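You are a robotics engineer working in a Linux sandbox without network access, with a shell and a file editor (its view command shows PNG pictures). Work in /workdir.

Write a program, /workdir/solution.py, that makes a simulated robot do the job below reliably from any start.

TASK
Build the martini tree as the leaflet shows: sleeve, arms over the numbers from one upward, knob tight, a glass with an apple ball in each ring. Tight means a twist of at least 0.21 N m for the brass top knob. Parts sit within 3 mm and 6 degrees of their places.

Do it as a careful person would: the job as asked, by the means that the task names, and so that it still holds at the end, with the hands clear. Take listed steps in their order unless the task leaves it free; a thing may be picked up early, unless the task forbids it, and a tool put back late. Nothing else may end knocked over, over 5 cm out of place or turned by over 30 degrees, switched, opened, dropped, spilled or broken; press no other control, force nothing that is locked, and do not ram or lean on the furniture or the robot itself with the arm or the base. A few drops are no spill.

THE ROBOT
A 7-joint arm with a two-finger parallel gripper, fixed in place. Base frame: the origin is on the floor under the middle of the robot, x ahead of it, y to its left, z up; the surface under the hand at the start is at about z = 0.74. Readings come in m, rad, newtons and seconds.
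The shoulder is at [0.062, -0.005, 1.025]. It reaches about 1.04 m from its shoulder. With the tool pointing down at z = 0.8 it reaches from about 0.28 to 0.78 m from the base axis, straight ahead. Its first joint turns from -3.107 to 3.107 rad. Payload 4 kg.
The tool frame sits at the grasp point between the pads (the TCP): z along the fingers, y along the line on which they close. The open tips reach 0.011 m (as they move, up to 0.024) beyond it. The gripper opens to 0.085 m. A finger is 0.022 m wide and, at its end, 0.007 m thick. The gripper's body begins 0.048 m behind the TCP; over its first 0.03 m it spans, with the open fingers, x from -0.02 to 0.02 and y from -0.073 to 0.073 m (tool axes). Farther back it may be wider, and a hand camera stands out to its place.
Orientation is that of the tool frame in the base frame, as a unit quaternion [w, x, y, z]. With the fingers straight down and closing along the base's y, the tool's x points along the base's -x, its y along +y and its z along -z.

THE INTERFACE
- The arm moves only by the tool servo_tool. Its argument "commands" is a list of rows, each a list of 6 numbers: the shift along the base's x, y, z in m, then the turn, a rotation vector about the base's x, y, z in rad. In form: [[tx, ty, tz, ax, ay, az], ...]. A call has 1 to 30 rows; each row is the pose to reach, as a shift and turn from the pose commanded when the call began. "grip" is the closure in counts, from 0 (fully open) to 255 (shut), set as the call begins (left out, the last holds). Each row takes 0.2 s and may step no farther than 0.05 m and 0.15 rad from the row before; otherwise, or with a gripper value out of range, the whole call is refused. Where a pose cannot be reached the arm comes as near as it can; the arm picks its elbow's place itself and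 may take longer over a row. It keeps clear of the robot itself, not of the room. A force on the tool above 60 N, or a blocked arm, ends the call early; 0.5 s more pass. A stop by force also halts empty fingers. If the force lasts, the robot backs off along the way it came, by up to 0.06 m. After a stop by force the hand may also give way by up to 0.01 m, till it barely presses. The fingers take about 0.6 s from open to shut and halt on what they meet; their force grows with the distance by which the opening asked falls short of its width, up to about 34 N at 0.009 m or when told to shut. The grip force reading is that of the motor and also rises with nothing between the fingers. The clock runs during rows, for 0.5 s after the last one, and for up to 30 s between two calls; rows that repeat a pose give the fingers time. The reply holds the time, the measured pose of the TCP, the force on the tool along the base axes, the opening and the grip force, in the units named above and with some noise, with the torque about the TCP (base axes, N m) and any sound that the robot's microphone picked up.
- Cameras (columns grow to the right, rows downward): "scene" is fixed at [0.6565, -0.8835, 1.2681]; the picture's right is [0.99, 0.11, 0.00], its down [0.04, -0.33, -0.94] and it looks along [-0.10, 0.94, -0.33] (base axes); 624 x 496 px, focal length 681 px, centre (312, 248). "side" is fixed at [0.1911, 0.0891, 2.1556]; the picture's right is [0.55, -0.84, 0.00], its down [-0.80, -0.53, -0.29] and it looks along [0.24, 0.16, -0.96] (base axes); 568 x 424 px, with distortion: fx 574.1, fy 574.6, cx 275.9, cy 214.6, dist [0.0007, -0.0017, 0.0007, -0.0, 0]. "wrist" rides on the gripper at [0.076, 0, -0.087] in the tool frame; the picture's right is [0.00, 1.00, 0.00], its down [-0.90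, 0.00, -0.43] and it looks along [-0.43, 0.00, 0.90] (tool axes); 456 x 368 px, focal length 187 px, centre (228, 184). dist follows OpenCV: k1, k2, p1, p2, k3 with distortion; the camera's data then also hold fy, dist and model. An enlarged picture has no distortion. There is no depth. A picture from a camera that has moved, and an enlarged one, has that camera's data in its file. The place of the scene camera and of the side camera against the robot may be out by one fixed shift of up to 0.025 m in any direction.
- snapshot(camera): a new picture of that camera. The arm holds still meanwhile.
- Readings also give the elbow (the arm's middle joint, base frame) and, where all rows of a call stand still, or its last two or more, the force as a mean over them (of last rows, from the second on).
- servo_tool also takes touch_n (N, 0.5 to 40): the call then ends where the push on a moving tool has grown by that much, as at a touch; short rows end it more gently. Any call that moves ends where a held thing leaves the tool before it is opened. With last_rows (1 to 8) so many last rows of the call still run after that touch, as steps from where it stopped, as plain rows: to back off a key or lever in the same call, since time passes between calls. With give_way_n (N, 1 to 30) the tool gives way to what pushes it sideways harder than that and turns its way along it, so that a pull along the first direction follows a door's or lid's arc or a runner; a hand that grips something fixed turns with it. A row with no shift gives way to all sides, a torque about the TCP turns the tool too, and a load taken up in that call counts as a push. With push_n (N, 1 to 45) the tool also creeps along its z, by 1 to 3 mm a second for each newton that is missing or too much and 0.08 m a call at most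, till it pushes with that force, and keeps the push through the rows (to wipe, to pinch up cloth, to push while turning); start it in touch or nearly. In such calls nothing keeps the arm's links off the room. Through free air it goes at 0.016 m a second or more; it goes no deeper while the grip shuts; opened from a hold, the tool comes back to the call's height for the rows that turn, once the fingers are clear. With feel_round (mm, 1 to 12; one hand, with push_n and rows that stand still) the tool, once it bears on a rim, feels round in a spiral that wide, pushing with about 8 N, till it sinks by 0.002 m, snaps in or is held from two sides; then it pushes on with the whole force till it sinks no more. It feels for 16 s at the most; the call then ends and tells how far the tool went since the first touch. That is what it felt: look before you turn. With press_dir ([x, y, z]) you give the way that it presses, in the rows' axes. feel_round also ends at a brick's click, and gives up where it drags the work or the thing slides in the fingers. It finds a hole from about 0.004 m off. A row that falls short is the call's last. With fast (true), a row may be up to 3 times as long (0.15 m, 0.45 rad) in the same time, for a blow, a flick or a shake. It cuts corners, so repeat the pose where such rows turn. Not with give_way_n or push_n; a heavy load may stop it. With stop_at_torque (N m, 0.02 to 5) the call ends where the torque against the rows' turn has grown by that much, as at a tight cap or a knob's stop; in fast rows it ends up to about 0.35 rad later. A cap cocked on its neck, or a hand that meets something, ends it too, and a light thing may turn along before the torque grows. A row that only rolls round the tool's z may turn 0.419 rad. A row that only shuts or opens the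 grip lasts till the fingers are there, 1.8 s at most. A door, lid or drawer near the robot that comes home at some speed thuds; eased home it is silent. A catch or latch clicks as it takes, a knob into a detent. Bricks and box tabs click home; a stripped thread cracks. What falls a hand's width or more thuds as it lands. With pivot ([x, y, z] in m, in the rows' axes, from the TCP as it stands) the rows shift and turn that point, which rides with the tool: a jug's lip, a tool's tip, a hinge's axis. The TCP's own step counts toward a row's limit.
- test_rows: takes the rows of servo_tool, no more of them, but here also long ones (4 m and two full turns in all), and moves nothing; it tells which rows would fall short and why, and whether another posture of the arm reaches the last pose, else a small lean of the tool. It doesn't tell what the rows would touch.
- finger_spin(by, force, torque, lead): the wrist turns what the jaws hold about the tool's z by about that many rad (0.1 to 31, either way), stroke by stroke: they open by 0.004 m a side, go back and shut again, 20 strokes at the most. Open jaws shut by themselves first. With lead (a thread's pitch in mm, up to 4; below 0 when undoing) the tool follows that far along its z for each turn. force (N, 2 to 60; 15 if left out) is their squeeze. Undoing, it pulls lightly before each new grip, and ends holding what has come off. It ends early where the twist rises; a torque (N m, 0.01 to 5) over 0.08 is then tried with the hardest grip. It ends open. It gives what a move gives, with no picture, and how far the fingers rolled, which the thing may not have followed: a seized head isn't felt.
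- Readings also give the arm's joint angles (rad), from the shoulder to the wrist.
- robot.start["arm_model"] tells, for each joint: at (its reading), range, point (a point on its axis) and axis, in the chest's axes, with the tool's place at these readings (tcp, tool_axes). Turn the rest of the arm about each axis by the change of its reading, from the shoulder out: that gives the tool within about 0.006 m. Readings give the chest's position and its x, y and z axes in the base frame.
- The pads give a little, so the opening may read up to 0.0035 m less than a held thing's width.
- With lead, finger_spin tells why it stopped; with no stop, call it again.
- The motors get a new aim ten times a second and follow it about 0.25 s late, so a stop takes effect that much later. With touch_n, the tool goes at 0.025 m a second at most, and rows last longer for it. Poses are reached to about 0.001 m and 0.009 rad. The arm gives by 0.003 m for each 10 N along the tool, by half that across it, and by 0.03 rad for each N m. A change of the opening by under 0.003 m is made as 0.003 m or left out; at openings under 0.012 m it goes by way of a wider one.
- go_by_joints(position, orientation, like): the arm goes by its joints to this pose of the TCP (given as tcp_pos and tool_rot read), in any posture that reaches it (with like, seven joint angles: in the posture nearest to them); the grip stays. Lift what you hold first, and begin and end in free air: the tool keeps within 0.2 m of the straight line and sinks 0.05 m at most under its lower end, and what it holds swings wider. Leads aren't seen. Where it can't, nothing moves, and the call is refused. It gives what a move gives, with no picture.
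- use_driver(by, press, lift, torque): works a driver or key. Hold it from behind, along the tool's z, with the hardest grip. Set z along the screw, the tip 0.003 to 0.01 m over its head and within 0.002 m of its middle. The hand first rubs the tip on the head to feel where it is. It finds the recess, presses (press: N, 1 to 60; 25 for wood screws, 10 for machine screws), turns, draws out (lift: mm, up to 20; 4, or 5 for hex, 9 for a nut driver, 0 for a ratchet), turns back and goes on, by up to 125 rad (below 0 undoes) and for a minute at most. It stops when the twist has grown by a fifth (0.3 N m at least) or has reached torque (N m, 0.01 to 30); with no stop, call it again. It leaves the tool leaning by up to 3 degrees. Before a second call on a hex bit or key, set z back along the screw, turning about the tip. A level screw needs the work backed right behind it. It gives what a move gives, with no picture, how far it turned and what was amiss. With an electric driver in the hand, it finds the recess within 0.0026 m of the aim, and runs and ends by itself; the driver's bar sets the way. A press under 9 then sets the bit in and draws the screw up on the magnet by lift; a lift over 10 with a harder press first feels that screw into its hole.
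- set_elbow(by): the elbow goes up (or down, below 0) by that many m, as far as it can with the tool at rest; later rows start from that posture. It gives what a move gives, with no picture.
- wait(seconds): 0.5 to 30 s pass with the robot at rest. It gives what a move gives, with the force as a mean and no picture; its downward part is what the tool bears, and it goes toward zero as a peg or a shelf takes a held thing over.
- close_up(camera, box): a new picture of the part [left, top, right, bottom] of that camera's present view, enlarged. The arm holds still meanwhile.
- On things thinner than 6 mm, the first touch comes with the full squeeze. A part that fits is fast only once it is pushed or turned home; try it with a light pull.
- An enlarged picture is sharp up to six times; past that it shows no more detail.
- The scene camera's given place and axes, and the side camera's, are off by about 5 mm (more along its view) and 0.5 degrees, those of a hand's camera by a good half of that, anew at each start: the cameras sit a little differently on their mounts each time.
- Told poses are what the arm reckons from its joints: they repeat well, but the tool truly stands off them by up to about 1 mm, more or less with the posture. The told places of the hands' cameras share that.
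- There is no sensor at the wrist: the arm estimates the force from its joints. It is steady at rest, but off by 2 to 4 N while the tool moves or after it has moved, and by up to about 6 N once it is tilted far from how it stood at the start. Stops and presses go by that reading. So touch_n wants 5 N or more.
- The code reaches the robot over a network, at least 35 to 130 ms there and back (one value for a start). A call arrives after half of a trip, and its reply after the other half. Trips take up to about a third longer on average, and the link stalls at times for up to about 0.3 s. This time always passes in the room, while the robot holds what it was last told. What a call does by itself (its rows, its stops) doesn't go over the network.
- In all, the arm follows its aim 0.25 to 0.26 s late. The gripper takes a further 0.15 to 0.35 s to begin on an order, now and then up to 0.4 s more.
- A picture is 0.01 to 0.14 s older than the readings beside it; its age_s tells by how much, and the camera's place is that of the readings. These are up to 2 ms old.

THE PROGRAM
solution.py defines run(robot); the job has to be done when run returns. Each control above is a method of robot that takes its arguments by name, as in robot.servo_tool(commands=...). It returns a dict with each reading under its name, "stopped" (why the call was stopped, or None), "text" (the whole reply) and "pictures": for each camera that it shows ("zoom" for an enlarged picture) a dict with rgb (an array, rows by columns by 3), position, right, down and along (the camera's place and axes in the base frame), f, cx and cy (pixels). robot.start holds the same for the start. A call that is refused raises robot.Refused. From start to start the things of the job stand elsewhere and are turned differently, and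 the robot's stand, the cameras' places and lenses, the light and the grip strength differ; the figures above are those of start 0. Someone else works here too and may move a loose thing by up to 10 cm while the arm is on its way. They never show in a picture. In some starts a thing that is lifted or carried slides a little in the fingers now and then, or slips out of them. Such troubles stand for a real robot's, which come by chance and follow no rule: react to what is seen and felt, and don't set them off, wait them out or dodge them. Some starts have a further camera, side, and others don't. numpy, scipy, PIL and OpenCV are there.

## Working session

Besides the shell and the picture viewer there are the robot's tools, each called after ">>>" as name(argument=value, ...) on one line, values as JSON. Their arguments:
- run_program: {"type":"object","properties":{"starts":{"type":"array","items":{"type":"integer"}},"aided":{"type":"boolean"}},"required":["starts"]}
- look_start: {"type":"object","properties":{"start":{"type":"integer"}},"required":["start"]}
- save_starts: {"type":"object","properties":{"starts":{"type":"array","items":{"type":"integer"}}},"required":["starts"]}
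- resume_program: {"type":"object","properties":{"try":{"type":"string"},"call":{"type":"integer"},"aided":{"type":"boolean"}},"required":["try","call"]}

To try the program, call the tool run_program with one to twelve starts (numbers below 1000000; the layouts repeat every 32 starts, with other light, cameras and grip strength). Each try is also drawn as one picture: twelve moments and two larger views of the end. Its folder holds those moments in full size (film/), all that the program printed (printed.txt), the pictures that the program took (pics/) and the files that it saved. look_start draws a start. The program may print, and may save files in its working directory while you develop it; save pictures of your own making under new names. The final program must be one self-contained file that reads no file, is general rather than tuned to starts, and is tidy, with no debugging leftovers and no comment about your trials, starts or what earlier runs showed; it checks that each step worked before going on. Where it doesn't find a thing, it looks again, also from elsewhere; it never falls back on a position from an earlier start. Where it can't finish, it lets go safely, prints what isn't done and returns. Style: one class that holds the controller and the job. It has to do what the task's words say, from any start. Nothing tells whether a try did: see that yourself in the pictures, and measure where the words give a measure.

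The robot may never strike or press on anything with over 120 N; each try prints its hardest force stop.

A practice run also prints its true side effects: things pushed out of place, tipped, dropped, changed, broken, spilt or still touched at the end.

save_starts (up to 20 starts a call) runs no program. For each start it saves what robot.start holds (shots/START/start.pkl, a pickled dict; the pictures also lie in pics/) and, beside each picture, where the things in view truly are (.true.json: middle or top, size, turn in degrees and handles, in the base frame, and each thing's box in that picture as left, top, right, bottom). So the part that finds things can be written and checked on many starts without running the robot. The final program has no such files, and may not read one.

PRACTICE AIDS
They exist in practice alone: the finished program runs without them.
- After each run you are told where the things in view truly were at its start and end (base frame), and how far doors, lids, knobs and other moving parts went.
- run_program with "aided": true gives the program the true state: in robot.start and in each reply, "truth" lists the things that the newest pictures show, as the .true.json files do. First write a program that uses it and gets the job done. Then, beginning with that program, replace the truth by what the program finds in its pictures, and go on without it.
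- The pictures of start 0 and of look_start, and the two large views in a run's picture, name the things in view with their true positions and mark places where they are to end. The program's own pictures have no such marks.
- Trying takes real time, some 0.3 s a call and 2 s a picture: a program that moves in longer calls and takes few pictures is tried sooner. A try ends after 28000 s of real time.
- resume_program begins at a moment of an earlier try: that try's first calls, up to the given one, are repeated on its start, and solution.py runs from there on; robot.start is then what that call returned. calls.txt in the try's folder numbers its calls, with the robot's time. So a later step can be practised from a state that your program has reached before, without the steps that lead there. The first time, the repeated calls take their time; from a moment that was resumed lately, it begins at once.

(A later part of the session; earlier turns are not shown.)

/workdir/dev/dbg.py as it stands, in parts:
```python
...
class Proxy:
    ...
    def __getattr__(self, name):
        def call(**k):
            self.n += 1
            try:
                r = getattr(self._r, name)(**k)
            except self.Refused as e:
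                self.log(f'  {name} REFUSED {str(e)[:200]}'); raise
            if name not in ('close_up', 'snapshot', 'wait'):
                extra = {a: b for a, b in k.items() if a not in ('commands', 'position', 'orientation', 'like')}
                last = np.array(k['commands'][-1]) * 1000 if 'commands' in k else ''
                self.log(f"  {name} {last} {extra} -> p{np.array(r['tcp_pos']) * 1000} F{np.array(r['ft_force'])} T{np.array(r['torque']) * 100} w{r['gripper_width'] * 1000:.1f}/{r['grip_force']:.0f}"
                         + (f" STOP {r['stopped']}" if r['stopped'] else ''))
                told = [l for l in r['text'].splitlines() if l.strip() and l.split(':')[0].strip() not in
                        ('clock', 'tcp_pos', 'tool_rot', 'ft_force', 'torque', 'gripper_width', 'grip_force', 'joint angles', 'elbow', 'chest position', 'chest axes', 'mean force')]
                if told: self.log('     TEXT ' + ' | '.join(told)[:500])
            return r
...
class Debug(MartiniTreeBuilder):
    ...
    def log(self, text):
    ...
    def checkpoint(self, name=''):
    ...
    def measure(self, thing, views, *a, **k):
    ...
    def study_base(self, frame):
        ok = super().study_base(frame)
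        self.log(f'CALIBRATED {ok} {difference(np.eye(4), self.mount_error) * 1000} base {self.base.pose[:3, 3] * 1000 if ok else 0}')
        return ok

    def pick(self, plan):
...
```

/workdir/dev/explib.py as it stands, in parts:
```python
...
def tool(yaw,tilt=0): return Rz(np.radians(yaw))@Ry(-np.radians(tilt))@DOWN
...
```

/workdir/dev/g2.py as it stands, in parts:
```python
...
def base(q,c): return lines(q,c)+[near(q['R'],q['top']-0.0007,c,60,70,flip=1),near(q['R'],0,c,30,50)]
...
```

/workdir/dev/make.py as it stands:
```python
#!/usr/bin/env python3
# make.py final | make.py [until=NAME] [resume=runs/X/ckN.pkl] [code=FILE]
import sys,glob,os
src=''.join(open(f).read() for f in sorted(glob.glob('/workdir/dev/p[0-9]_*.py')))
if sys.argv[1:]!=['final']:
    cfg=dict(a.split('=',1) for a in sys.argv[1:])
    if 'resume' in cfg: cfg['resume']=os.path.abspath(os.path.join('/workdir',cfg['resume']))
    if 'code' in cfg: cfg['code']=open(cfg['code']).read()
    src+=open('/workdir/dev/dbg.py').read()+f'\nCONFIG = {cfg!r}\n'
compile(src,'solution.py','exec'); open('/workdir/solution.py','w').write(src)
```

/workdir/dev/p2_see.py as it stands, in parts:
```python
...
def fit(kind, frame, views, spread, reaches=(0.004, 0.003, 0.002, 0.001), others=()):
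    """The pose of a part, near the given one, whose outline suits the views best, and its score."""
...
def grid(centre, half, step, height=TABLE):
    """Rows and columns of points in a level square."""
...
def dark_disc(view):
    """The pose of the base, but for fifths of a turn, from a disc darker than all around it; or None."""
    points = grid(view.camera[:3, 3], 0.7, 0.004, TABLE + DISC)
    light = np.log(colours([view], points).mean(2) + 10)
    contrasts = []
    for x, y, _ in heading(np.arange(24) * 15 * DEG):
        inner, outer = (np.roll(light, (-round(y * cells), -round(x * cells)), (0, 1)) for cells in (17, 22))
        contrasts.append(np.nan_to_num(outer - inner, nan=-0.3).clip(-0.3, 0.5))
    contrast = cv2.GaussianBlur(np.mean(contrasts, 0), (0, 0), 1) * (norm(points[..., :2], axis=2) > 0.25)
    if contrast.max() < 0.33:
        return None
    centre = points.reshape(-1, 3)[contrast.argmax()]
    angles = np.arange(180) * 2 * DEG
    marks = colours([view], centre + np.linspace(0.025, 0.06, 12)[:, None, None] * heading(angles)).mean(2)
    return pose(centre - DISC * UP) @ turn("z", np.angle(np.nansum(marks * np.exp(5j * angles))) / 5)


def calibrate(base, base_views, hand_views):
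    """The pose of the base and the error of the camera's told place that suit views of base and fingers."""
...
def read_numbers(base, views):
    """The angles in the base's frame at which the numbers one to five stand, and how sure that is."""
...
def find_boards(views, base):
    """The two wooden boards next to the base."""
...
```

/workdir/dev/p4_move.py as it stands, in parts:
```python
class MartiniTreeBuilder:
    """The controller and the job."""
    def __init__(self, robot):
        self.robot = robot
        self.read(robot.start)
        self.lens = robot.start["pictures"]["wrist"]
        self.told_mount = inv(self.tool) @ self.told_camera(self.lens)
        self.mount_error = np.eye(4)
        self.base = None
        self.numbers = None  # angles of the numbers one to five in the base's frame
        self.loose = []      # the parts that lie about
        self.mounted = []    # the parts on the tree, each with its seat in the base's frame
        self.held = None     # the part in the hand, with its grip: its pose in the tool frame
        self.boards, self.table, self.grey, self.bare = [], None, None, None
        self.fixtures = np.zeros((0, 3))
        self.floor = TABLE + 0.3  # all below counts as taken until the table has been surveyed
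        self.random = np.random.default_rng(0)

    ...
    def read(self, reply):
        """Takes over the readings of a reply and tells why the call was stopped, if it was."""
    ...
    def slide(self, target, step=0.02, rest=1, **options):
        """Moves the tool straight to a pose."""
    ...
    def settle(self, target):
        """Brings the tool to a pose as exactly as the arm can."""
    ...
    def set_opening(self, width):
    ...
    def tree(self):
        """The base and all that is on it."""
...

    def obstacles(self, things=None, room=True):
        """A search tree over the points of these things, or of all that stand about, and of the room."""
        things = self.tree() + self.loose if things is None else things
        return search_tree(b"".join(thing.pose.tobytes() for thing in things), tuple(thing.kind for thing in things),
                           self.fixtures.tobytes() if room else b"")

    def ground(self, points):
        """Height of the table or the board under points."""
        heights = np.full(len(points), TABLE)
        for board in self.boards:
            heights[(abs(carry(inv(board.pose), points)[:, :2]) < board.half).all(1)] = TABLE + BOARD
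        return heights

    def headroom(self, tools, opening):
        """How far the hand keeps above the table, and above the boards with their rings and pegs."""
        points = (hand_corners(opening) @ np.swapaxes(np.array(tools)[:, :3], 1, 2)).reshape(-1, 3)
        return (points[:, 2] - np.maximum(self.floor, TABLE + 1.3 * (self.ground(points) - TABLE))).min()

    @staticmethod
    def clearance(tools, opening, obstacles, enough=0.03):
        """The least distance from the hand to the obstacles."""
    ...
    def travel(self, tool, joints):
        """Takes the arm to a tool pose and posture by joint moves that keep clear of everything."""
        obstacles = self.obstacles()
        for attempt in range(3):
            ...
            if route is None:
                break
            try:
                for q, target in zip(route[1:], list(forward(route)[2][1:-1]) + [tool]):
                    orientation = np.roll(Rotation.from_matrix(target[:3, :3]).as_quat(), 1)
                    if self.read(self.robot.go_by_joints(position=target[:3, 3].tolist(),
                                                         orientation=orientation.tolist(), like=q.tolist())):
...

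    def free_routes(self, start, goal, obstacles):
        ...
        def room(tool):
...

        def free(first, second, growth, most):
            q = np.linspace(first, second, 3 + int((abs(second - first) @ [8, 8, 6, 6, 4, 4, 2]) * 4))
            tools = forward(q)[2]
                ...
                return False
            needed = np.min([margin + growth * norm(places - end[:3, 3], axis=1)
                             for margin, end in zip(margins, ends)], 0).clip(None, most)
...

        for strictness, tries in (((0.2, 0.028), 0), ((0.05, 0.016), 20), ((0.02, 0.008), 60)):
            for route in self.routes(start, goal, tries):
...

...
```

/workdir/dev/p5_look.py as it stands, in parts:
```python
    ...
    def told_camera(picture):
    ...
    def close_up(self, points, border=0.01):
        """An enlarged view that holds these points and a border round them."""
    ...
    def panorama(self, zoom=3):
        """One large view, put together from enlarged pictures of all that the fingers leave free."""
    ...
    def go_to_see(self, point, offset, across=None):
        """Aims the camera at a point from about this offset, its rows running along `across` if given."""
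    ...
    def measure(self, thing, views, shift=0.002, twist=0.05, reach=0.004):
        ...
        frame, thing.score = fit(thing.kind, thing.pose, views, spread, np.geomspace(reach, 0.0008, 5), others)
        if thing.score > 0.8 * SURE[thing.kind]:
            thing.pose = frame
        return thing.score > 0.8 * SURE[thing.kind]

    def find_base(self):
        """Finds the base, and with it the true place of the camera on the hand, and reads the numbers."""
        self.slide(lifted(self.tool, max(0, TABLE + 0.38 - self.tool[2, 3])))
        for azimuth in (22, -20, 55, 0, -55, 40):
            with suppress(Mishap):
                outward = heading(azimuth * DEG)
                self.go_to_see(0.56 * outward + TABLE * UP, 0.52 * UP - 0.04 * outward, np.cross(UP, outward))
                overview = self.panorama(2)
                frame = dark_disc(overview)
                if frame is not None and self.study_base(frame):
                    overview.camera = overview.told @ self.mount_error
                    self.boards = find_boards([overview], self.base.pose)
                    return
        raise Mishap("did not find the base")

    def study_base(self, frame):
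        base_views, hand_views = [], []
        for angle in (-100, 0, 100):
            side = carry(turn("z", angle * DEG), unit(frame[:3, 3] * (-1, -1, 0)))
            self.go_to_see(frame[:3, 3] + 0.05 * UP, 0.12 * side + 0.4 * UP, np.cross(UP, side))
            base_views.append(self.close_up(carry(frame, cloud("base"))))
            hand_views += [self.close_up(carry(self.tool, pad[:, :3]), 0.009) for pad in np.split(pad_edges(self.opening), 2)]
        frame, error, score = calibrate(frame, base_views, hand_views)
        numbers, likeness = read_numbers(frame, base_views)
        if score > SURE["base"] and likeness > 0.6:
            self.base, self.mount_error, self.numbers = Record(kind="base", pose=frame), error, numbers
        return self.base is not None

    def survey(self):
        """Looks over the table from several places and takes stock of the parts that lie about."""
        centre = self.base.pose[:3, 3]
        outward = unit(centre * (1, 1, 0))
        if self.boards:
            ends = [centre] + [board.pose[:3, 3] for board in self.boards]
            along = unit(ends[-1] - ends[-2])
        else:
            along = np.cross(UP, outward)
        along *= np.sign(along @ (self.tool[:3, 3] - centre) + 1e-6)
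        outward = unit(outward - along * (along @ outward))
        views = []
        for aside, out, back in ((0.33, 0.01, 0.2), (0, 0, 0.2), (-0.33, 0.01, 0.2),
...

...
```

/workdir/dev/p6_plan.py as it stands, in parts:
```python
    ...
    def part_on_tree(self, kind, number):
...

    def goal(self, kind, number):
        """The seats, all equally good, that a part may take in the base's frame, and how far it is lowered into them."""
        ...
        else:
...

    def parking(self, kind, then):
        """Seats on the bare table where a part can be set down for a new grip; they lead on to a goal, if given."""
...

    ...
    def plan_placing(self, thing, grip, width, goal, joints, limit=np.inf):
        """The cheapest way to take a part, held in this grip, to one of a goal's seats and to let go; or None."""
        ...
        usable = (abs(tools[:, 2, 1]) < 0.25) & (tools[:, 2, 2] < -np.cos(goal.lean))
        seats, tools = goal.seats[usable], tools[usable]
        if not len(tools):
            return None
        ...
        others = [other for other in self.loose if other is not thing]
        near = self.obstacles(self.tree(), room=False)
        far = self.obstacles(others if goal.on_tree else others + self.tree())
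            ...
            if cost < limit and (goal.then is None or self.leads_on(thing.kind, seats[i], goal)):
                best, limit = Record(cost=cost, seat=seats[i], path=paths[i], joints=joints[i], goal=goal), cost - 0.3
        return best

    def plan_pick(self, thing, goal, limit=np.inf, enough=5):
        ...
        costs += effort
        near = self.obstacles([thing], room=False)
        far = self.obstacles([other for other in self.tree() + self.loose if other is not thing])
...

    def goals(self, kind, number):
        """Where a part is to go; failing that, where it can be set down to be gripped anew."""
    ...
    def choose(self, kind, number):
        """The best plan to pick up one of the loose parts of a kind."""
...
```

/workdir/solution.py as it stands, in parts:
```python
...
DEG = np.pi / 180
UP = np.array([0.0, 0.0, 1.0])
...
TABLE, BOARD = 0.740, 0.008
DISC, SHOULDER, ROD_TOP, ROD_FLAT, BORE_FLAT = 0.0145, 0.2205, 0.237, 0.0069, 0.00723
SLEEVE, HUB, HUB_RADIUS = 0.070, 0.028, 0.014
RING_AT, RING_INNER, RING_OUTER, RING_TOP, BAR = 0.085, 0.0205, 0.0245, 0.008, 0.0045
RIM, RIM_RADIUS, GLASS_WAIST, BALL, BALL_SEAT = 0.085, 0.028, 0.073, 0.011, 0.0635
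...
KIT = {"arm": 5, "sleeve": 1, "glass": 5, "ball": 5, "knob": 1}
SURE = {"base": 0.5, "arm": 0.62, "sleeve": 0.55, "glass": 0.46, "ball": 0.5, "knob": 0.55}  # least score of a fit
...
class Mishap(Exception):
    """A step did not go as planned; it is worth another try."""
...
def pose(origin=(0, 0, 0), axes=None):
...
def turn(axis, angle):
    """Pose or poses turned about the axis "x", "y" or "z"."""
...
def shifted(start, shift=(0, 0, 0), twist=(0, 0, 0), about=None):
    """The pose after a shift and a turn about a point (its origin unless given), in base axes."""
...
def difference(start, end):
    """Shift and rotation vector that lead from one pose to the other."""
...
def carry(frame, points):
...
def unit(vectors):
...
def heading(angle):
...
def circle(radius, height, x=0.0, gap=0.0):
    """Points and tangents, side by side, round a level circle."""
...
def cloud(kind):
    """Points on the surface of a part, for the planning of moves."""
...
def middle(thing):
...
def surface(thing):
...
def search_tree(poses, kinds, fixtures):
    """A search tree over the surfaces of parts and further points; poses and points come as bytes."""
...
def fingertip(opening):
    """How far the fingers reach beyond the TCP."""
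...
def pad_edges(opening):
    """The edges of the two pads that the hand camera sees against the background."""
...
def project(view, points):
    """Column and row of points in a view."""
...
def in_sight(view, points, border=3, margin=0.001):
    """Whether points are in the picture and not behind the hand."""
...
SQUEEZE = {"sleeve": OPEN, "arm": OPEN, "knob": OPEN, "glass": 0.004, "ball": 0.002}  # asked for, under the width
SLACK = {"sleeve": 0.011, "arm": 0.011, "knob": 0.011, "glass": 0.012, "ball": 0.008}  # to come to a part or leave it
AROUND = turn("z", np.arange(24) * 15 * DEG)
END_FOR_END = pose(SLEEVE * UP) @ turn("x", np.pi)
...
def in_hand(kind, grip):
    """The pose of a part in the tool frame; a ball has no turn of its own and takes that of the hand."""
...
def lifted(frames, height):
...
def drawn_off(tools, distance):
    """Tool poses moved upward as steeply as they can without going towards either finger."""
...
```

View /workdir/dev/t.png

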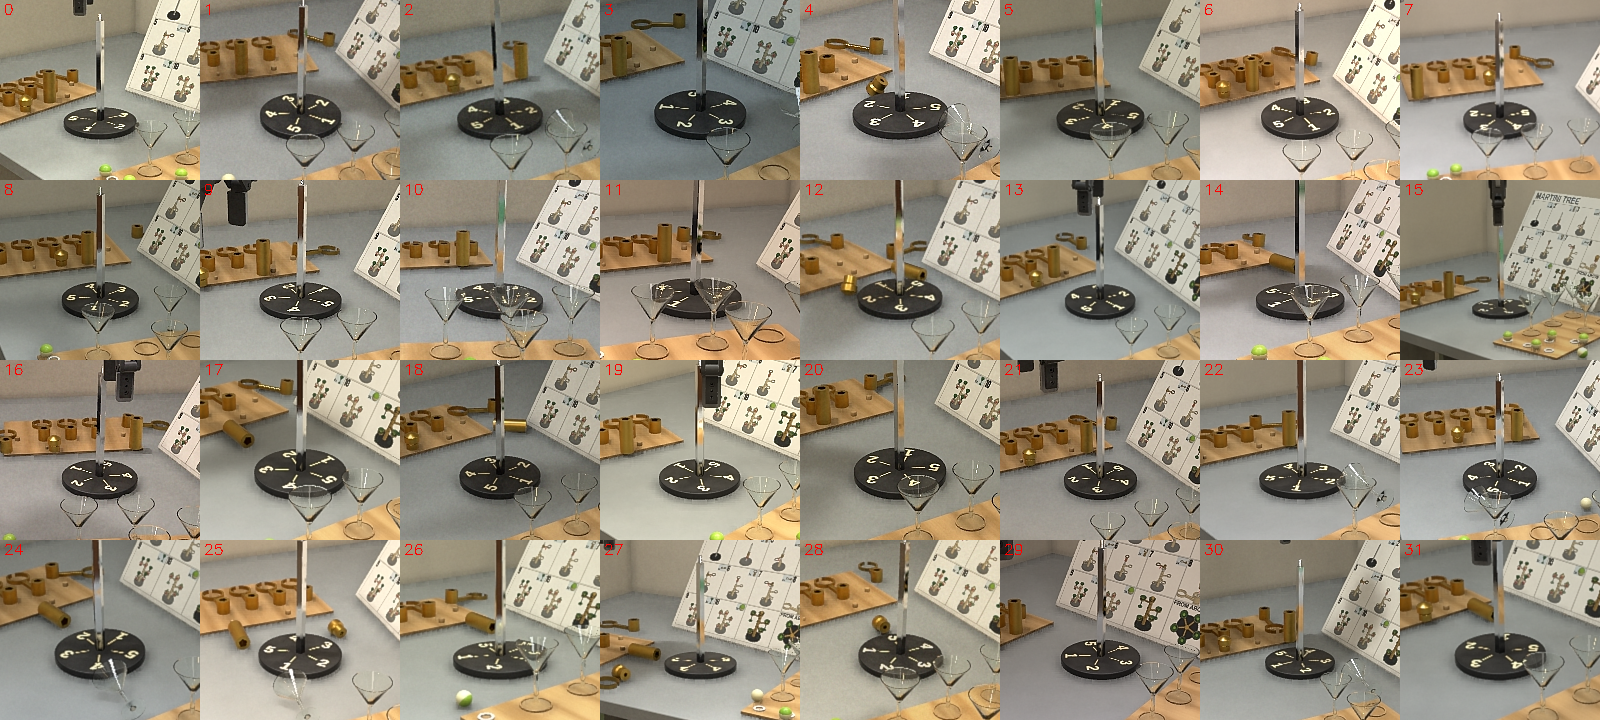

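```bash
cd /workdir/dev; python - <<'E'
import re
def sub(f,a,b):
    s=open(f).read(); assert s.count(a)==1,(f,a,s.count(a)); open(f,'w').write(s.replace(a,b))
sub('p4_move.py','''        self.numbers = None  # angles of the numbers one to five in the base's frame
''','''        self.numbers = None  # angles of the numbers one to five in the base's frame
        self.disc = None     # the base in the scene camera's picture; None while its place is in doubt
''')
sub('p4_move.py','''        self.floor = TABLE + 0.3  # all below counts as taken until the table has been surveyed
''','')
sub('p4_move.py','''        return (points[:, 2] - np.maximum(self.floor, TABLE + 1.3 * (self.ground(points) - TABLE))).min()
''','''        if self.table is None or self.disc is None:
            return points[:, 2].min() - TABLE - 0.3  # anything may stand anywhere
        return (points[:, 2] - TABLE - 1.3 * (self.ground(points) - TABLE)).min()
''')
sub('p4_move.py','''                    orientation = np.roll(Rotation.from_matrix(target[:3, :3]).as_quat(), 1)
''','''                    if target is tool:
                        self.watch_base()
                    orientation = np.roll(Rotation.from_matrix(target[:3, :3]).as_quat(), 1)
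''')
sub('p4_move.py','''        def free(first, second, growth, most):
''','''        def free(first, second, growth, most, berth):
''')
sub('p4_move.py','''            needed = np.min([margin''','''            passing = norm(places[:, None, :2] - ends[:, :2, 3], axis=2).min(1) > 0.04
            if berth and self.base and self.clearance(tools[passing], self.opening, self.round_the_rod()) < 0.02:
                return False
            needed = np.min([margin''')
sub('p4_move.py','''(((0.2, 0.028), 0), ((0.05, 0.016), 20), ((0.02, 0.008), 60)):''','''(((0.2, 0.028, True), 0), ((0.2, 0.028, False), 0), ((0.05, 0.016, False), 20),
                                  ((0.02, 0.008, False), 60)):''')
sub('p4_move.py','''    def ground(self, points):''','''    def round_the_rod(self):
        """A search tree over the space in which the rod may stand if someone has just moved the base."""
        points = np.vstack([grid((0, 0), 0.1, 0.025, height) for height in np.linspace(0, ROD_TOP, 8)]).reshape(-1, 3)
        return self.obstacles([], carry(self.base.pose, points[norm(points[:, :2], axis=1) < 0.1]))

    def ground(self, points):''')
sub('p4_move.py','''    def obstacles(self, things=None, room=True):
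        """A search tree over the points of these things, or of all that stand about, and of the room."""
        things = self.tree() + self.loose if things is None else things
        return search_tree(b"".join(thing.pose.tobytes() for thing in things), tuple(thing.kind for thing in things),
                           self.fixtures.tobytes() if room else b"")
''','''    def obstacles(self, things=None, points=None):
        """A search tree over these things, or all that stand about, and these points, or the room's."""
        things = self.tree() + self.loose if things is None else things
        return search_tree(b"".join(thing.pose.tobytes() for thing in things), tuple(thing.kind for thing in things),
                           np.asarray(self.fixtures if points is None else points).tobytes())
''')
sub('p6_plan.py','self.obstacles(self.tree(), room=False)','self.obstacles(self.tree(), [])')
sub('p6_plan.py','self.obstacles([thing], room=False)','self.obstacles([thing], [])')
s=open('p5_look.py').read()
a=s.index('    def find_base(self):'); b=s.index('    def survey(self):')
s=s[:a]+'''    def find_base(self):
        """Looks for the base from high up."""
        self.disc = None
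        self.slide(lifted(self.tool, max(0, TABLE + 0.38 - self.tool[2, 3])))
        for azimuth in (22, -20, 55, 0, -55, 40):
            with suppress(Mishap):
                outward = heading(azimuth * DEG)
                self.go_to_see(0.56 * outward + TABLE * UP, 0.52 * UP - 0.04 * outward, np.cross(UP, outward))
                overview = self.panorama(2)
                self.study_base(dark_disc(overview))
                overview.camera = overview.told @ self.mount_error
                self.boards = self.boards or find_boards([overview], self.base.pose)
                self.watch_base(anew=True)
                return
        raise Mishap("did not find the base")

    def study_base(self, frame):
        """Measures the base and reads its numbers; the first time, finds the camera's true place on the hand, too."""
        base_views, hand_views = [], []
        for angle in (-100, 0, 100):
            side = carry(turn("z", angle * DEG), unit(frame[:3, 3] * (-1, -1, 0)))
            self.go_to_see(frame[:3, 3] + 0.05 * UP, 0.12 * side + 0.4 * UP, np.cross(UP, side))
            base_views.append(self.close_up(carry(frame, cloud("base"))))
            if not self.base:
                hand_views += [self.close_up(carry(self.tool, pad[:, :3]), 0.009) for pad in np.split(pad_edges(self.opening), 2)]
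        if self.base:
            error, spread = self.mount_error, [0.01, 0.01, 0.0006, 0.0003, 0.0003, 0.1]
            frame, score = fit("base", frame, base_views, spread, (0.012, 0.008, 0.006, 0.004, 0.002, 0.001))
        else:
            frame, error, score = calibrate(frame, base_views, hand_views)
        numbers, likeness = read_numbers(frame, base_views)
        self.log(f"BASE score {score:.2f} numbers {likeness:.2f} {numbers / DEG}")  # DEBUG
        if min(score / SURE["base"], likeness / 0.6) < (0.6 if self.mounted else 1):
            raise Mishap("that is not the base")
        self.base = Record(kind="base", pose=frame @ turn("z", numbers[0]))
        self.mount_error, self.numbers = error, numbers - numbers[0]

    def watch_base(self, anew=False):
        """Makes sure, by the scene camera, that the base does not stand somewhere else by now."""
        if not (anew or self.disc):
            return
        picture = self.robot.snapshot(camera="scene")["pictures"]["scene"]
        light = cv2.GaussianBlur(picture["rgb"].mean(2, dtype=np.float32), (0, 0), 1.5)
        if anew:
            eye = Record(camera=self.told_camera(picture), focal=picture["f"], centre=(picture["cx"], picture["cy"]))
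            rim = project(eye, carry(self.base.pose, circle(0.075, DISC / 2)[:, :3]))
            size = np.ptp(rim, axis=0).astype(int)
            darkest = cv2.minMaxLoc(cv2.getRectSubPix(cv2.blur(light, size), (51, 51), rim.mean(0)))[2]
            centre = rim.mean(0) + darkest - 25
            self.disc = Record(centre=centre, size=size + 16, patch=cv2.getRectSubPix(light, size + 16, centre))
        window = cv2.getRectSubPix(light, self.disc.size + (160, 100), self.disc.centre)
        likeness = cv2.matchTemplate(window, self.disc.patch, cv2.TM_CCOEFF_NORMED)
        self.log(f"WATCH here {likeness[49:52, 78:83].max():.2f} best {likeness.max():.2f} {np.array(cv2.minMaxLoc(likeness)[3]) - (80, 50)}")  # DEBUG
        if likeness.max() > max(0.6, likeness[49:52, 78:83].max() + 0.08):
            raise Mishap("the base has been moved")

'''+s[b:]
s=s.replace("            self.floor = TABLE\n","")
s=s.replace('''        if thing.score > 0.8 * SURE[thing.kind]:
            thing.pose = frame
''','''        if thing.score > 0.8 * SURE[thing.kind]:
            thing.pose, thing.seat = frame, inv(self.base.pose) @ frame
''')
open('p5_look.py','w').write(s)
sub('p2_see.py','''but for fifths of a turn, from a disc darker than all around it; or None."""''','''but for fifths of a turn, from a disc darker than all around it."""''')
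sub('p2_see.py','''    if contrast.max() < 0.33:
        return None
''','''    if contrast.max() < 0.33:
        raise Mishap("saw no dark disc")
''')
s=open('p6_plan.py').read()
a=s.index('    def goal(self'); b=s.index('    def parking(self')
s=s[:a]+'''    def seats(self, kind, number):
        """The poses in the base's frame, all equally good, in which a part may be let go on the tree."""
        if kind == "sleeve":
            return np.array([pose(DISC * UP) @ turn("z", angle) @ end for angle in self.numbers for end in (np.eye(4), END_FOR_END)])
        if kind == "arm":
            return pose((DISC + SLEEVE + number * HUB) * UP) @ turn("z", self.numbers[[number]])
        if kind == "knob":
            return pose(ROD_TOP * UP) @ AROUND
        if kind == "glass":
            return pose(carry(self.part_on_tree("arm", number).seat, (RING_AT, 0, RING_TOP)) - GLASS_WAIST * UP) @ AROUND
        mouth = carry(self.part_on_tree("glass", number).seat, RIM * UP)
        return np.array([pose(mouth + (0.004 + abs(lean) * 0.00015) * UP) @ around @ turn("y", lean * DEG)
                         for lean in (0, 15, 30, -15, -30) for around in AROUND])

    def goal(self, kind, number):
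        """A part's seats on the tree, how far it is lowered into them, and how far the tool may lean there."""
        rise = {"sleeve": ROD_TOP - DISC + 0.02, "arm": ROD_TOP - DISC - SLEEVE - number * HUB + 0.02,
                "knob": 0.03, "glass": GLASS_WAIST + 0.025, "ball": 0.04}[kind]
        return Record(seats=self.seats(kind, number), rise=rise, lean=0.1 if kind == "knob" else 1.25, then=None, on_tree=True)

'''+s[b:]
s=s.replace('''        seats, tools = goal.seats[usable], tools[usable]
''','''        indices, seats, tools = np.flatnonzero(usable), goal.seats[usable], tools[usable]
''').replace('''                best, limit = Record(cost=cost, seat=seats[i], path=paths[i], joints=joints[i], goal=goal), cost - 0.3
''','''                best = Record(cost=cost, index=indices[i], seat=seats[i], path=paths[i], joints=joints[i], goal=goal)
                limit = cost - 0.3
''')
open('p6_plan.py','w').write(s)
sub('dbg.py','''        ok = super().study_base(frame)
        self.log(f'CALIBRATED {ok} {difference(np.eye(4), self.mount_error) * 1000} base {self.base.pose[:3, 3] * 1000 if ok else 0}')
        return ok
''','''        super().study_base(frame)
        self.log(f'CALIBRATED {difference(np.eye(4), self.mount_error) * 1000} base {self.base.pose[:3, 3] * 1000}')
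''')
sub('dbg.py',"""'chest axes', 'mean force')]""","""'chest axes', 'mean force', "joints allow a turn about the tool's z of")]""")
sub('make.py',"""if sys.argv[1:]!=['final']:""","""if sys.argv[1:]==['final']: src=''.join(l for l in src.splitlines(True) if not l.rstrip().endswith('# DEBUG'))
else:""")
E
cat > p7_job.py <<'E'

    # ----------------------------------------------------------------------------------- handling

    def pick(self, plan):
        """Takes up a loose part, looking at it on the way down, and sees how it lies in the hand."""
        thing, target = plan.thing, plan.path[-1]
        self.travel(plan.path[0], plan.joints[0])
        self.set_opening(plan.width + SLACK[thing.kind])
        self.check_around(thing)
        for height in (0.025, 0):
            self.watch_base()
            before = thing.pose
            if not self.measure(thing, [self.close_up(surface(thing))], (0.002, 0.002, 0.0007), 0.03):
                raise Mishap(f"the {thing.kind} is not where it was")
            pinch = carry(inv(before) @ target, fingertip(plan.width) * UP)[2] * UP
            target = shifted(target, carry(thing.pose, pinch) - carry(before, pinch),
                             np.cross(before[:3, 2], thing.pose[:3, 2]), carry(before, pinch))
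            if self.slide(drawn_off(target, height), touch_n=8):
                raise Mishap(f"the hand met something on its way to the {thing.kind}")
        self.settle(target)
        self.set_opening(plan.width - SQUEEZE[thing.kind])
        thing.grip, thing.width = in_hand(thing.kind, inv(self.tool) @ thing.pose), plan.width
        self.loose = [other for other in self.loose if other is not thing]
        self.held = thing
        if abs(self.opening + 0.0015 - plan.width) > 0.004:
            self.let_go(drawn_off(self.tool, 0.06))
            raise Mishap(f"the fingers did not close on the {thing.kind}")
        if self.slide(drawn_off(self.tool, 0.08), step=0.012):
            raise Mishap(f"lifting the {thing.kind} was stopped")
        self.look_at_hand(turns=6 if thing.kind == "sleeve" else 1)

    def check_around(self, thing):
        """Makes sure that what stood round a part is still in its place."""
        near = [other for other in self.loose if other is not thing and norm(middle(other) - middle(thing)) < 0.12]
        view = self.close_up(np.vstack([surface(other) for other in near + [thing]]))
        for other in near:
            if in_sight(view, surface(other)[::8]).mean() > 0.9:
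                self.measure(Record(**vars(other)), [view])

    def look_at_hand(self, view=None, turns=1):
        """Measures how the held part lies in the hand."""
        thing = self.held
        view = view or self.close_up(carry(self.tool @ thing.grip, cloud(thing.kind)), 0.006)
        tries = []
        for angle in np.arange(turns) * 72 * DEG / turns:
            thing.pose = self.tool @ thing.grip @ turn("z", angle)
            if self.measure(thing, [view], 0.002, 0.08):
                tries.append((thing.score, thing.pose))
        if not tries:
            raise Mishap(f"the {thing.kind} is not in the hand as it was")
        thing.score, thing.pose = max(tries, key=lambda tried: tried[0])
        thing.grip = in_hand(thing.kind, inv(self.tool) @ thing.pose)

    def look_at_base(self, *views):
        if not self.measure(self.base, views, (0.002, 0.002, 0.0007), (0.002, 0.002, 0.02)):
            raise Mishap("the base is not where it was")

    def let_go(self, retreat):
        thing, self.held = self.held, None
        thing.pose = self.tool @ thing.grip
        self.set_opening(thing.width + SLACK[thing.kind])
        self.slide(retreat, step=0.012)
        return thing

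    def over(self, seat, height):
        """The tool pose that has the held part at a height over its seat."""
        return lifted(self.base.pose @ seat, height) @ inv(self.held.grip)

    def lower(self, seat, height, force=6):
        """Lowers the held part to a height over its seat; tells how far over the seat it has come to stand."""
        self.slide(self.over(seat, height), step=0.01, touch_n=force)
        return (self.tool @ self.held.grip - self.base.pose @ seat)[2, 3]

    def stack(self, plan, number):
        """Guides the held sleeve or arm down the rod."""
        seat = plan.seat
        bottom = carry(seat, cloud(self.held.kind))[:, 2].min()
        self.look_at_hand()
        self.look_at_base(self.close_up(surface(self.base)))
        for height in (0.012, 0.004):
            self.settle(self.over(seat, ROD_TOP - bottom + height))
            top = carry(self.base.pose, np.array([SHOULDER - 0.02, ROD_TOP + 0.035])[:, None] * UP)
            view = self.close_up(top, 0.02)
            self.look_at_hand(view)
            self.look_at_base(view)
        self.settle(self.over(seat, SHOULDER - bottom + 0.004))
        self.checkpoint("over rod")  # DEBUG
        if self.lower(seat, SHOULDER - bottom - 0.012) > SHOULDER - bottom - 0.005:
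            raise Stop("stuck at the shoulder")
        if self.lower(seat, -0.001, 10) > 0.002:
            raise Stop("stuck on the rod")
        return self.let_go(self.tool @ pose(-0.07 * UP))

    def mount(self, kind, number):
        while True:
            if not self.held:
                self.pick(self.choose(kind, number))
            held = self.held
            plans = (self.plan_placing(held, held.grip, held.width, goal, self.joints) for goal in self.goals(kind, number))
            plan = next(filter(None, plans), None)
            if plan is None:
                raise Mishap(f"found no place for the {kind}")
            self.travel(plan.path[0], plan.joints[0])
            if plan.goal.on_tree:
                thing = {"sleeve": self.stack, "arm": self.stack}[kind](plan, number)
                thing.seat, thing.number = plan.seat, number
                self.mounted.append(thing)
                self.tree()
                self.measure(Record(**vars(thing)), [self.close_up(surface(thing))])
                return
            self.look_at_hand()
            self.lower(plan.seat, -0.001)
            self.loose.append(self.let_go(self.tool @ pose(-0.07 * UP)))

    def steps(self):
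        yield "the base", self.find_base
        yield "the survey", self.survey
        for kind in ("sleeve", "arm"):
            for number in range(KIT[kind]):
                yield f"{kind} {number + 1}", partial(self.mount, kind, number)

    def recover(self):
        self.find_base()
        if not self.held:
            self.survey()

    def build(self):
        for name, step in self.steps():
            for attempt in range(3):
                try:
                    if attempt:
                        self.recover()
                    step()
                    break
                except Mishap as mishap:
                    self.log(f"MISHAP {mishap}")  # DEBUG
                    print(f"{name}: {mishap}")
            else:
                return


class Stop(Exception):  # DEBUG
    pass  # DEBUG


def run(robot):
    MartiniTreeBuilder(robot).build()
E
python make.py "until=arm 2"; cd ..; python -c "
exec(open('solution.py').read())"
```

```text
(no output)
```

>>> run_program(starts=[0,5,20])

```text
start 0: the program ran to its end; ended at 449 s after 348 calls; force stops 0; side effects: mt sleeve is still touched; picture: runs/011_start0/film.png
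truly, at the start (base frame, m): martini tree base middle [0.484, 0.395, 0.858], turned -18.0 degrees; long brass sleeve middle [0.357, 0.507, 0.783], turned -107.0 degrees; brass tree arm middle [0.197, 0.457, 0.762], turned 142.0 degrees; tasting glass middle [0.725, 0.288, 0.79], turned -49.0 degrees; apple ball middle [0.625, 0.02, 0.759], turned 128.0 degrees; brass tree arm middle [0.235, 0.506, 0.762], turned 142.0 degrees; tasting glass middle [0.662, 0.232, 0.79], turned -49.0 degrees; apple ball middle [0.669, 0.098, 0.762], turned 29.0 degrees; brass tree arm middle [0.273, 0.555, 0.762], turned 142.0 degrees; tasting glass middle [0.598, 0.176, 0.79], turned -49.0 degrees; apple ball middle [0.524, 0.148, 0.759], turned 39.0 degrees; brass tree arm middle [0.312, 0.604, 0.762], turned 142.0 degrees; tasting glass middle [0.825, 0.225, 0.79], turned 10.0 degrees; apple ball middle [0.567, 0.112, 0.759], turned -59.0 degrees; brass tree arm middle [0.343, 0.674, 0.762], turned 151.0 degrees; tasting glass middle [0.721, 0.164, 0.79], turned -49.0 degrees
truly, at the end (base frame, m): martini tree base middle [0.484, 0.395, 0.858], turned -18.0 degrees; long brass sleeve middle [0.488, 0.395, 1.031], turned -109.0 degrees; brass tree arm middle [0.197, 0.457, 0.762], turned 142.0 degrees; tasting glass middle [0.725, 0.288, 0.79], turned -49.0 degrees; apple ball middle [0.625, 0.02, 0.759], turned 128.0 degrees; brass tree arm middle [0.235, 0.506, 0.762], turned 142.0 degrees; tasting glass middle [0.662, 0.232, 0.79], turned -49.0 degrees; apple ball middle [0.669, 0.098, 0.762], turned 29.0 degrees; brass tree arm middle [0.273, 0.555, 0.762], turned 142.0 degrees; tasting glass middle [0.598, 0.176, 0.79], turned -49.0 degrees; apple ball middle [0.524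, 0.148, 0.759], turned 39.0 degrees; brass tree arm middle [0.312, 0.604, 0.762], turned 142.0 degrees; tasting glass middle [0.825, 0.225, 0.79], turned 10.0 degrees; apple ball middle [0.567, 0.112, 0.759], turned -59.0 degrees; brass tree arm middle [0.343, 0.674, 0.762], turned 151.0 degrees; tasting glass middle [0.721, 0.164, 0.79], turned -49.0 degrees
sleeve 1: the sleeve is not where it was
sleeve 1: the sleeve is not where it was
sleeve 1: the base is not where it was
real 445 cpu 111 calls 348

start 5: the program ran to its end; ended at 317 s after 252 calls; force stops 0; side effects: none; picture: runs/011_start5/film.png
truly, at the start (base frame, m): martini tree base middle [0.37, 0.397, 0.858], turned 172.0 degrees; long brass sleeve middle [0.172, 0.467, 0.783], turned -69.0 degrees; brass tree arm middle [0.038, 0.507, 0.762], turned 123.0 degrees; tasting glass middle [0.582, 0.292, 0.79], turned -48.0 degrees; apple ball middle [0.519, 0.135, 0.759], turned 96.0 degrees; brass tree arm middle [0.09, 0.541, 0.762], turned 123.0 degrees; tasting glass middle [0.519, 0.234, 0.79], turned -48.0 degrees; apple ball middle [0.458, 0.085, 0.759], turned -49.0 degrees; brass tree arm middle [0.142, 0.575, 0.762], turned 123.0 degrees; tasting glass middle [0.456, 0.177, 0.79], turned -48.0 degrees; apple ball middle [0.495, 0.061, 0.759], turned -20.0 degrees; brass tree arm middle [0.194, 0.609, 0.762], turned 123.0 degrees; tasting glass middle [0.756, 0.284, 0.782], turned 144.0 degrees; apple ball middle [0.44, 0.002, 0.751], turned 30.0 degrees; brass tree arm middle [0.245, 0.643, 0.762], turned 123.0 degrees; tasting glass middle [0.58, 0.168, 0.79], turned -48.0 degrees
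truly, at the end (base frame, m): martini tree base middle [0.37, 0.397, 0.858], turned 172.0 degrees; long brass sleeve middle [0.172, 0.467, 0.783], turned -69.0 degrees; brass tree arm middle [0.038, 0.507, 0.762], turned 123.0 degrees; tasting glass middle [0.582, 0.292, 0.79], turned -48.0 degrees; apple ball middle [0.519, 0.135, 0.759], turned 96.0 degrees; brass tree arm middle [0.09, 0.541, 0.762], turned 123.0 degrees; tasting glass middle [0.519, 0.234, 0.79], turned -48.0 degrees; apple ball middle [0.458, 0.085, 0.759], turned -49.0 degrees; brass tree arm middle [0.142, 0.575, 0.762], turned 123.0 degrees; tasting glass middle [0.456, 0.177, 0.79], turned -48.0 degrees; apple ball middle [0.495, 0.061, 0.759], turned -20.0 degrees; brass tree arm middle [0.194, 0.609, 0.762], turned 123.0 degrees; tasting glass middle [0.756, 0.284, 0.782], turned 144.0 degrees; apple ball middle [0.44, 0.002, 0.751], turned 30.0 degrees; brass tree arm middle [0.245, 0.643, 0.762], turned 123.0 degrees; tasting glass middle [0.58, 0.168, 0.79], turned -48.0 degrees
sleeve 1: found no sleeve that can be gripped
sleeve 1: found no sleeve that can be gripped
sleeve 1: found no sleeve that can be gripped
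real 454 cpu 214 calls 252

start 20: the program ran to its end; ended at 237 s after 165 calls; force stops 0; side effects: mt sleeve is still touched; picture: runs/011_start20/film.png
truly, at the start (base frame, m): martini tree base middle [0.319, 0.493, 0.858], turned 180.0 degrees; long brass sleeve middle [0.13, 0.641, 0.783], turned -94.0 degrees; brass tree arm middle [-0.026, 0.621, 0.762], turned 136.0 degrees; tasting glass middle [0.515, 0.436, 0.79], turned -47.0 degrees; apple ball middle [0.369, 0.259, 0.759], turned 49.0 degrees; brass tree arm middle [0.017, 0.666, 0.762], turned 136.0 degrees; tasting glass middle [0.453, 0.378, 0.79], turned -47.0 degrees; apple ball middle [0.452, 0.218, 0.759], turned 146.0 degrees; brass tree arm middle [0.059, 0.711, 0.762], turned 136.0 degrees; tasting glass middle [0.391, 0.32, 0.79], turned -47.0 degrees; apple ball middle [0.406, 0.173, 0.759], turned 143.0 degrees; brass tree arm middle [0.102, 0.756, 0.762], turned 136.0 degrees; tasting glass middle [0.67, 0.413, 0.763], turned 40.0 degrees; apple ball middle [0.424, 0.292, 0.759], turned 156.0 degrees; brass tree arm middle [0.183, 0.872, 0.759], turned 67.0 degrees; tasting glass middle [0.514, 0.313, 0.79], turned -47.0 degrees
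truly, at the end (base frame, m): martini tree base middle [0.319, 0.493, 0.858], turned 180.0 degrees; long brass sleeve middle [0.32, 0.492, 1.034], turned -127.0 degrees; brass tree arm middle [-0.026, 0.621, 0.762], turned 136.0 degrees; tasting glass middle [0.515, 0.436, 0.79], turned -47.0 degrees; apple ball middle [0.369, 0.259, 0.759], turned 49.0 degrees; brass tree arm middle [0.017, 0.666, 0.762], turned 136.0 degrees; tasting glass middle [0.453, 0.378, 0.79], turned -47.0 degrees; apple ball middle [0.452, 0.218, 0.759], turned 146.0 degrees; brass tree arm middle [0.059, 0.711, 0.762], turned 136.0 degrees; tasting glass middle [0.391, 0.32, 0.79], turned -47.0 degrees; apple ball middle [0.406, 0.173, 0.759], turned 143.0 degrees; brass tree arm middle [0.102, 0.756, 0.762], turned 136.0 degrees; tasting glass middle [0.67, 0.413, 0.763], turned 40.0 degrees; apple ball middle [0.424, 0.292, 0.759], turned 156.0 degrees; brass tree arm middle [0.183, 0.872, 0.759], turned 67.0 degrees; tasting glass middle [0.514, 0.313, 0.79], turned -47.0 degrees
sleeve 1: the base is not where it was
sleeve 1: the base is not where it was
sleeve 1: the base is not where it was
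real 257 cpu 41 calls 165
```

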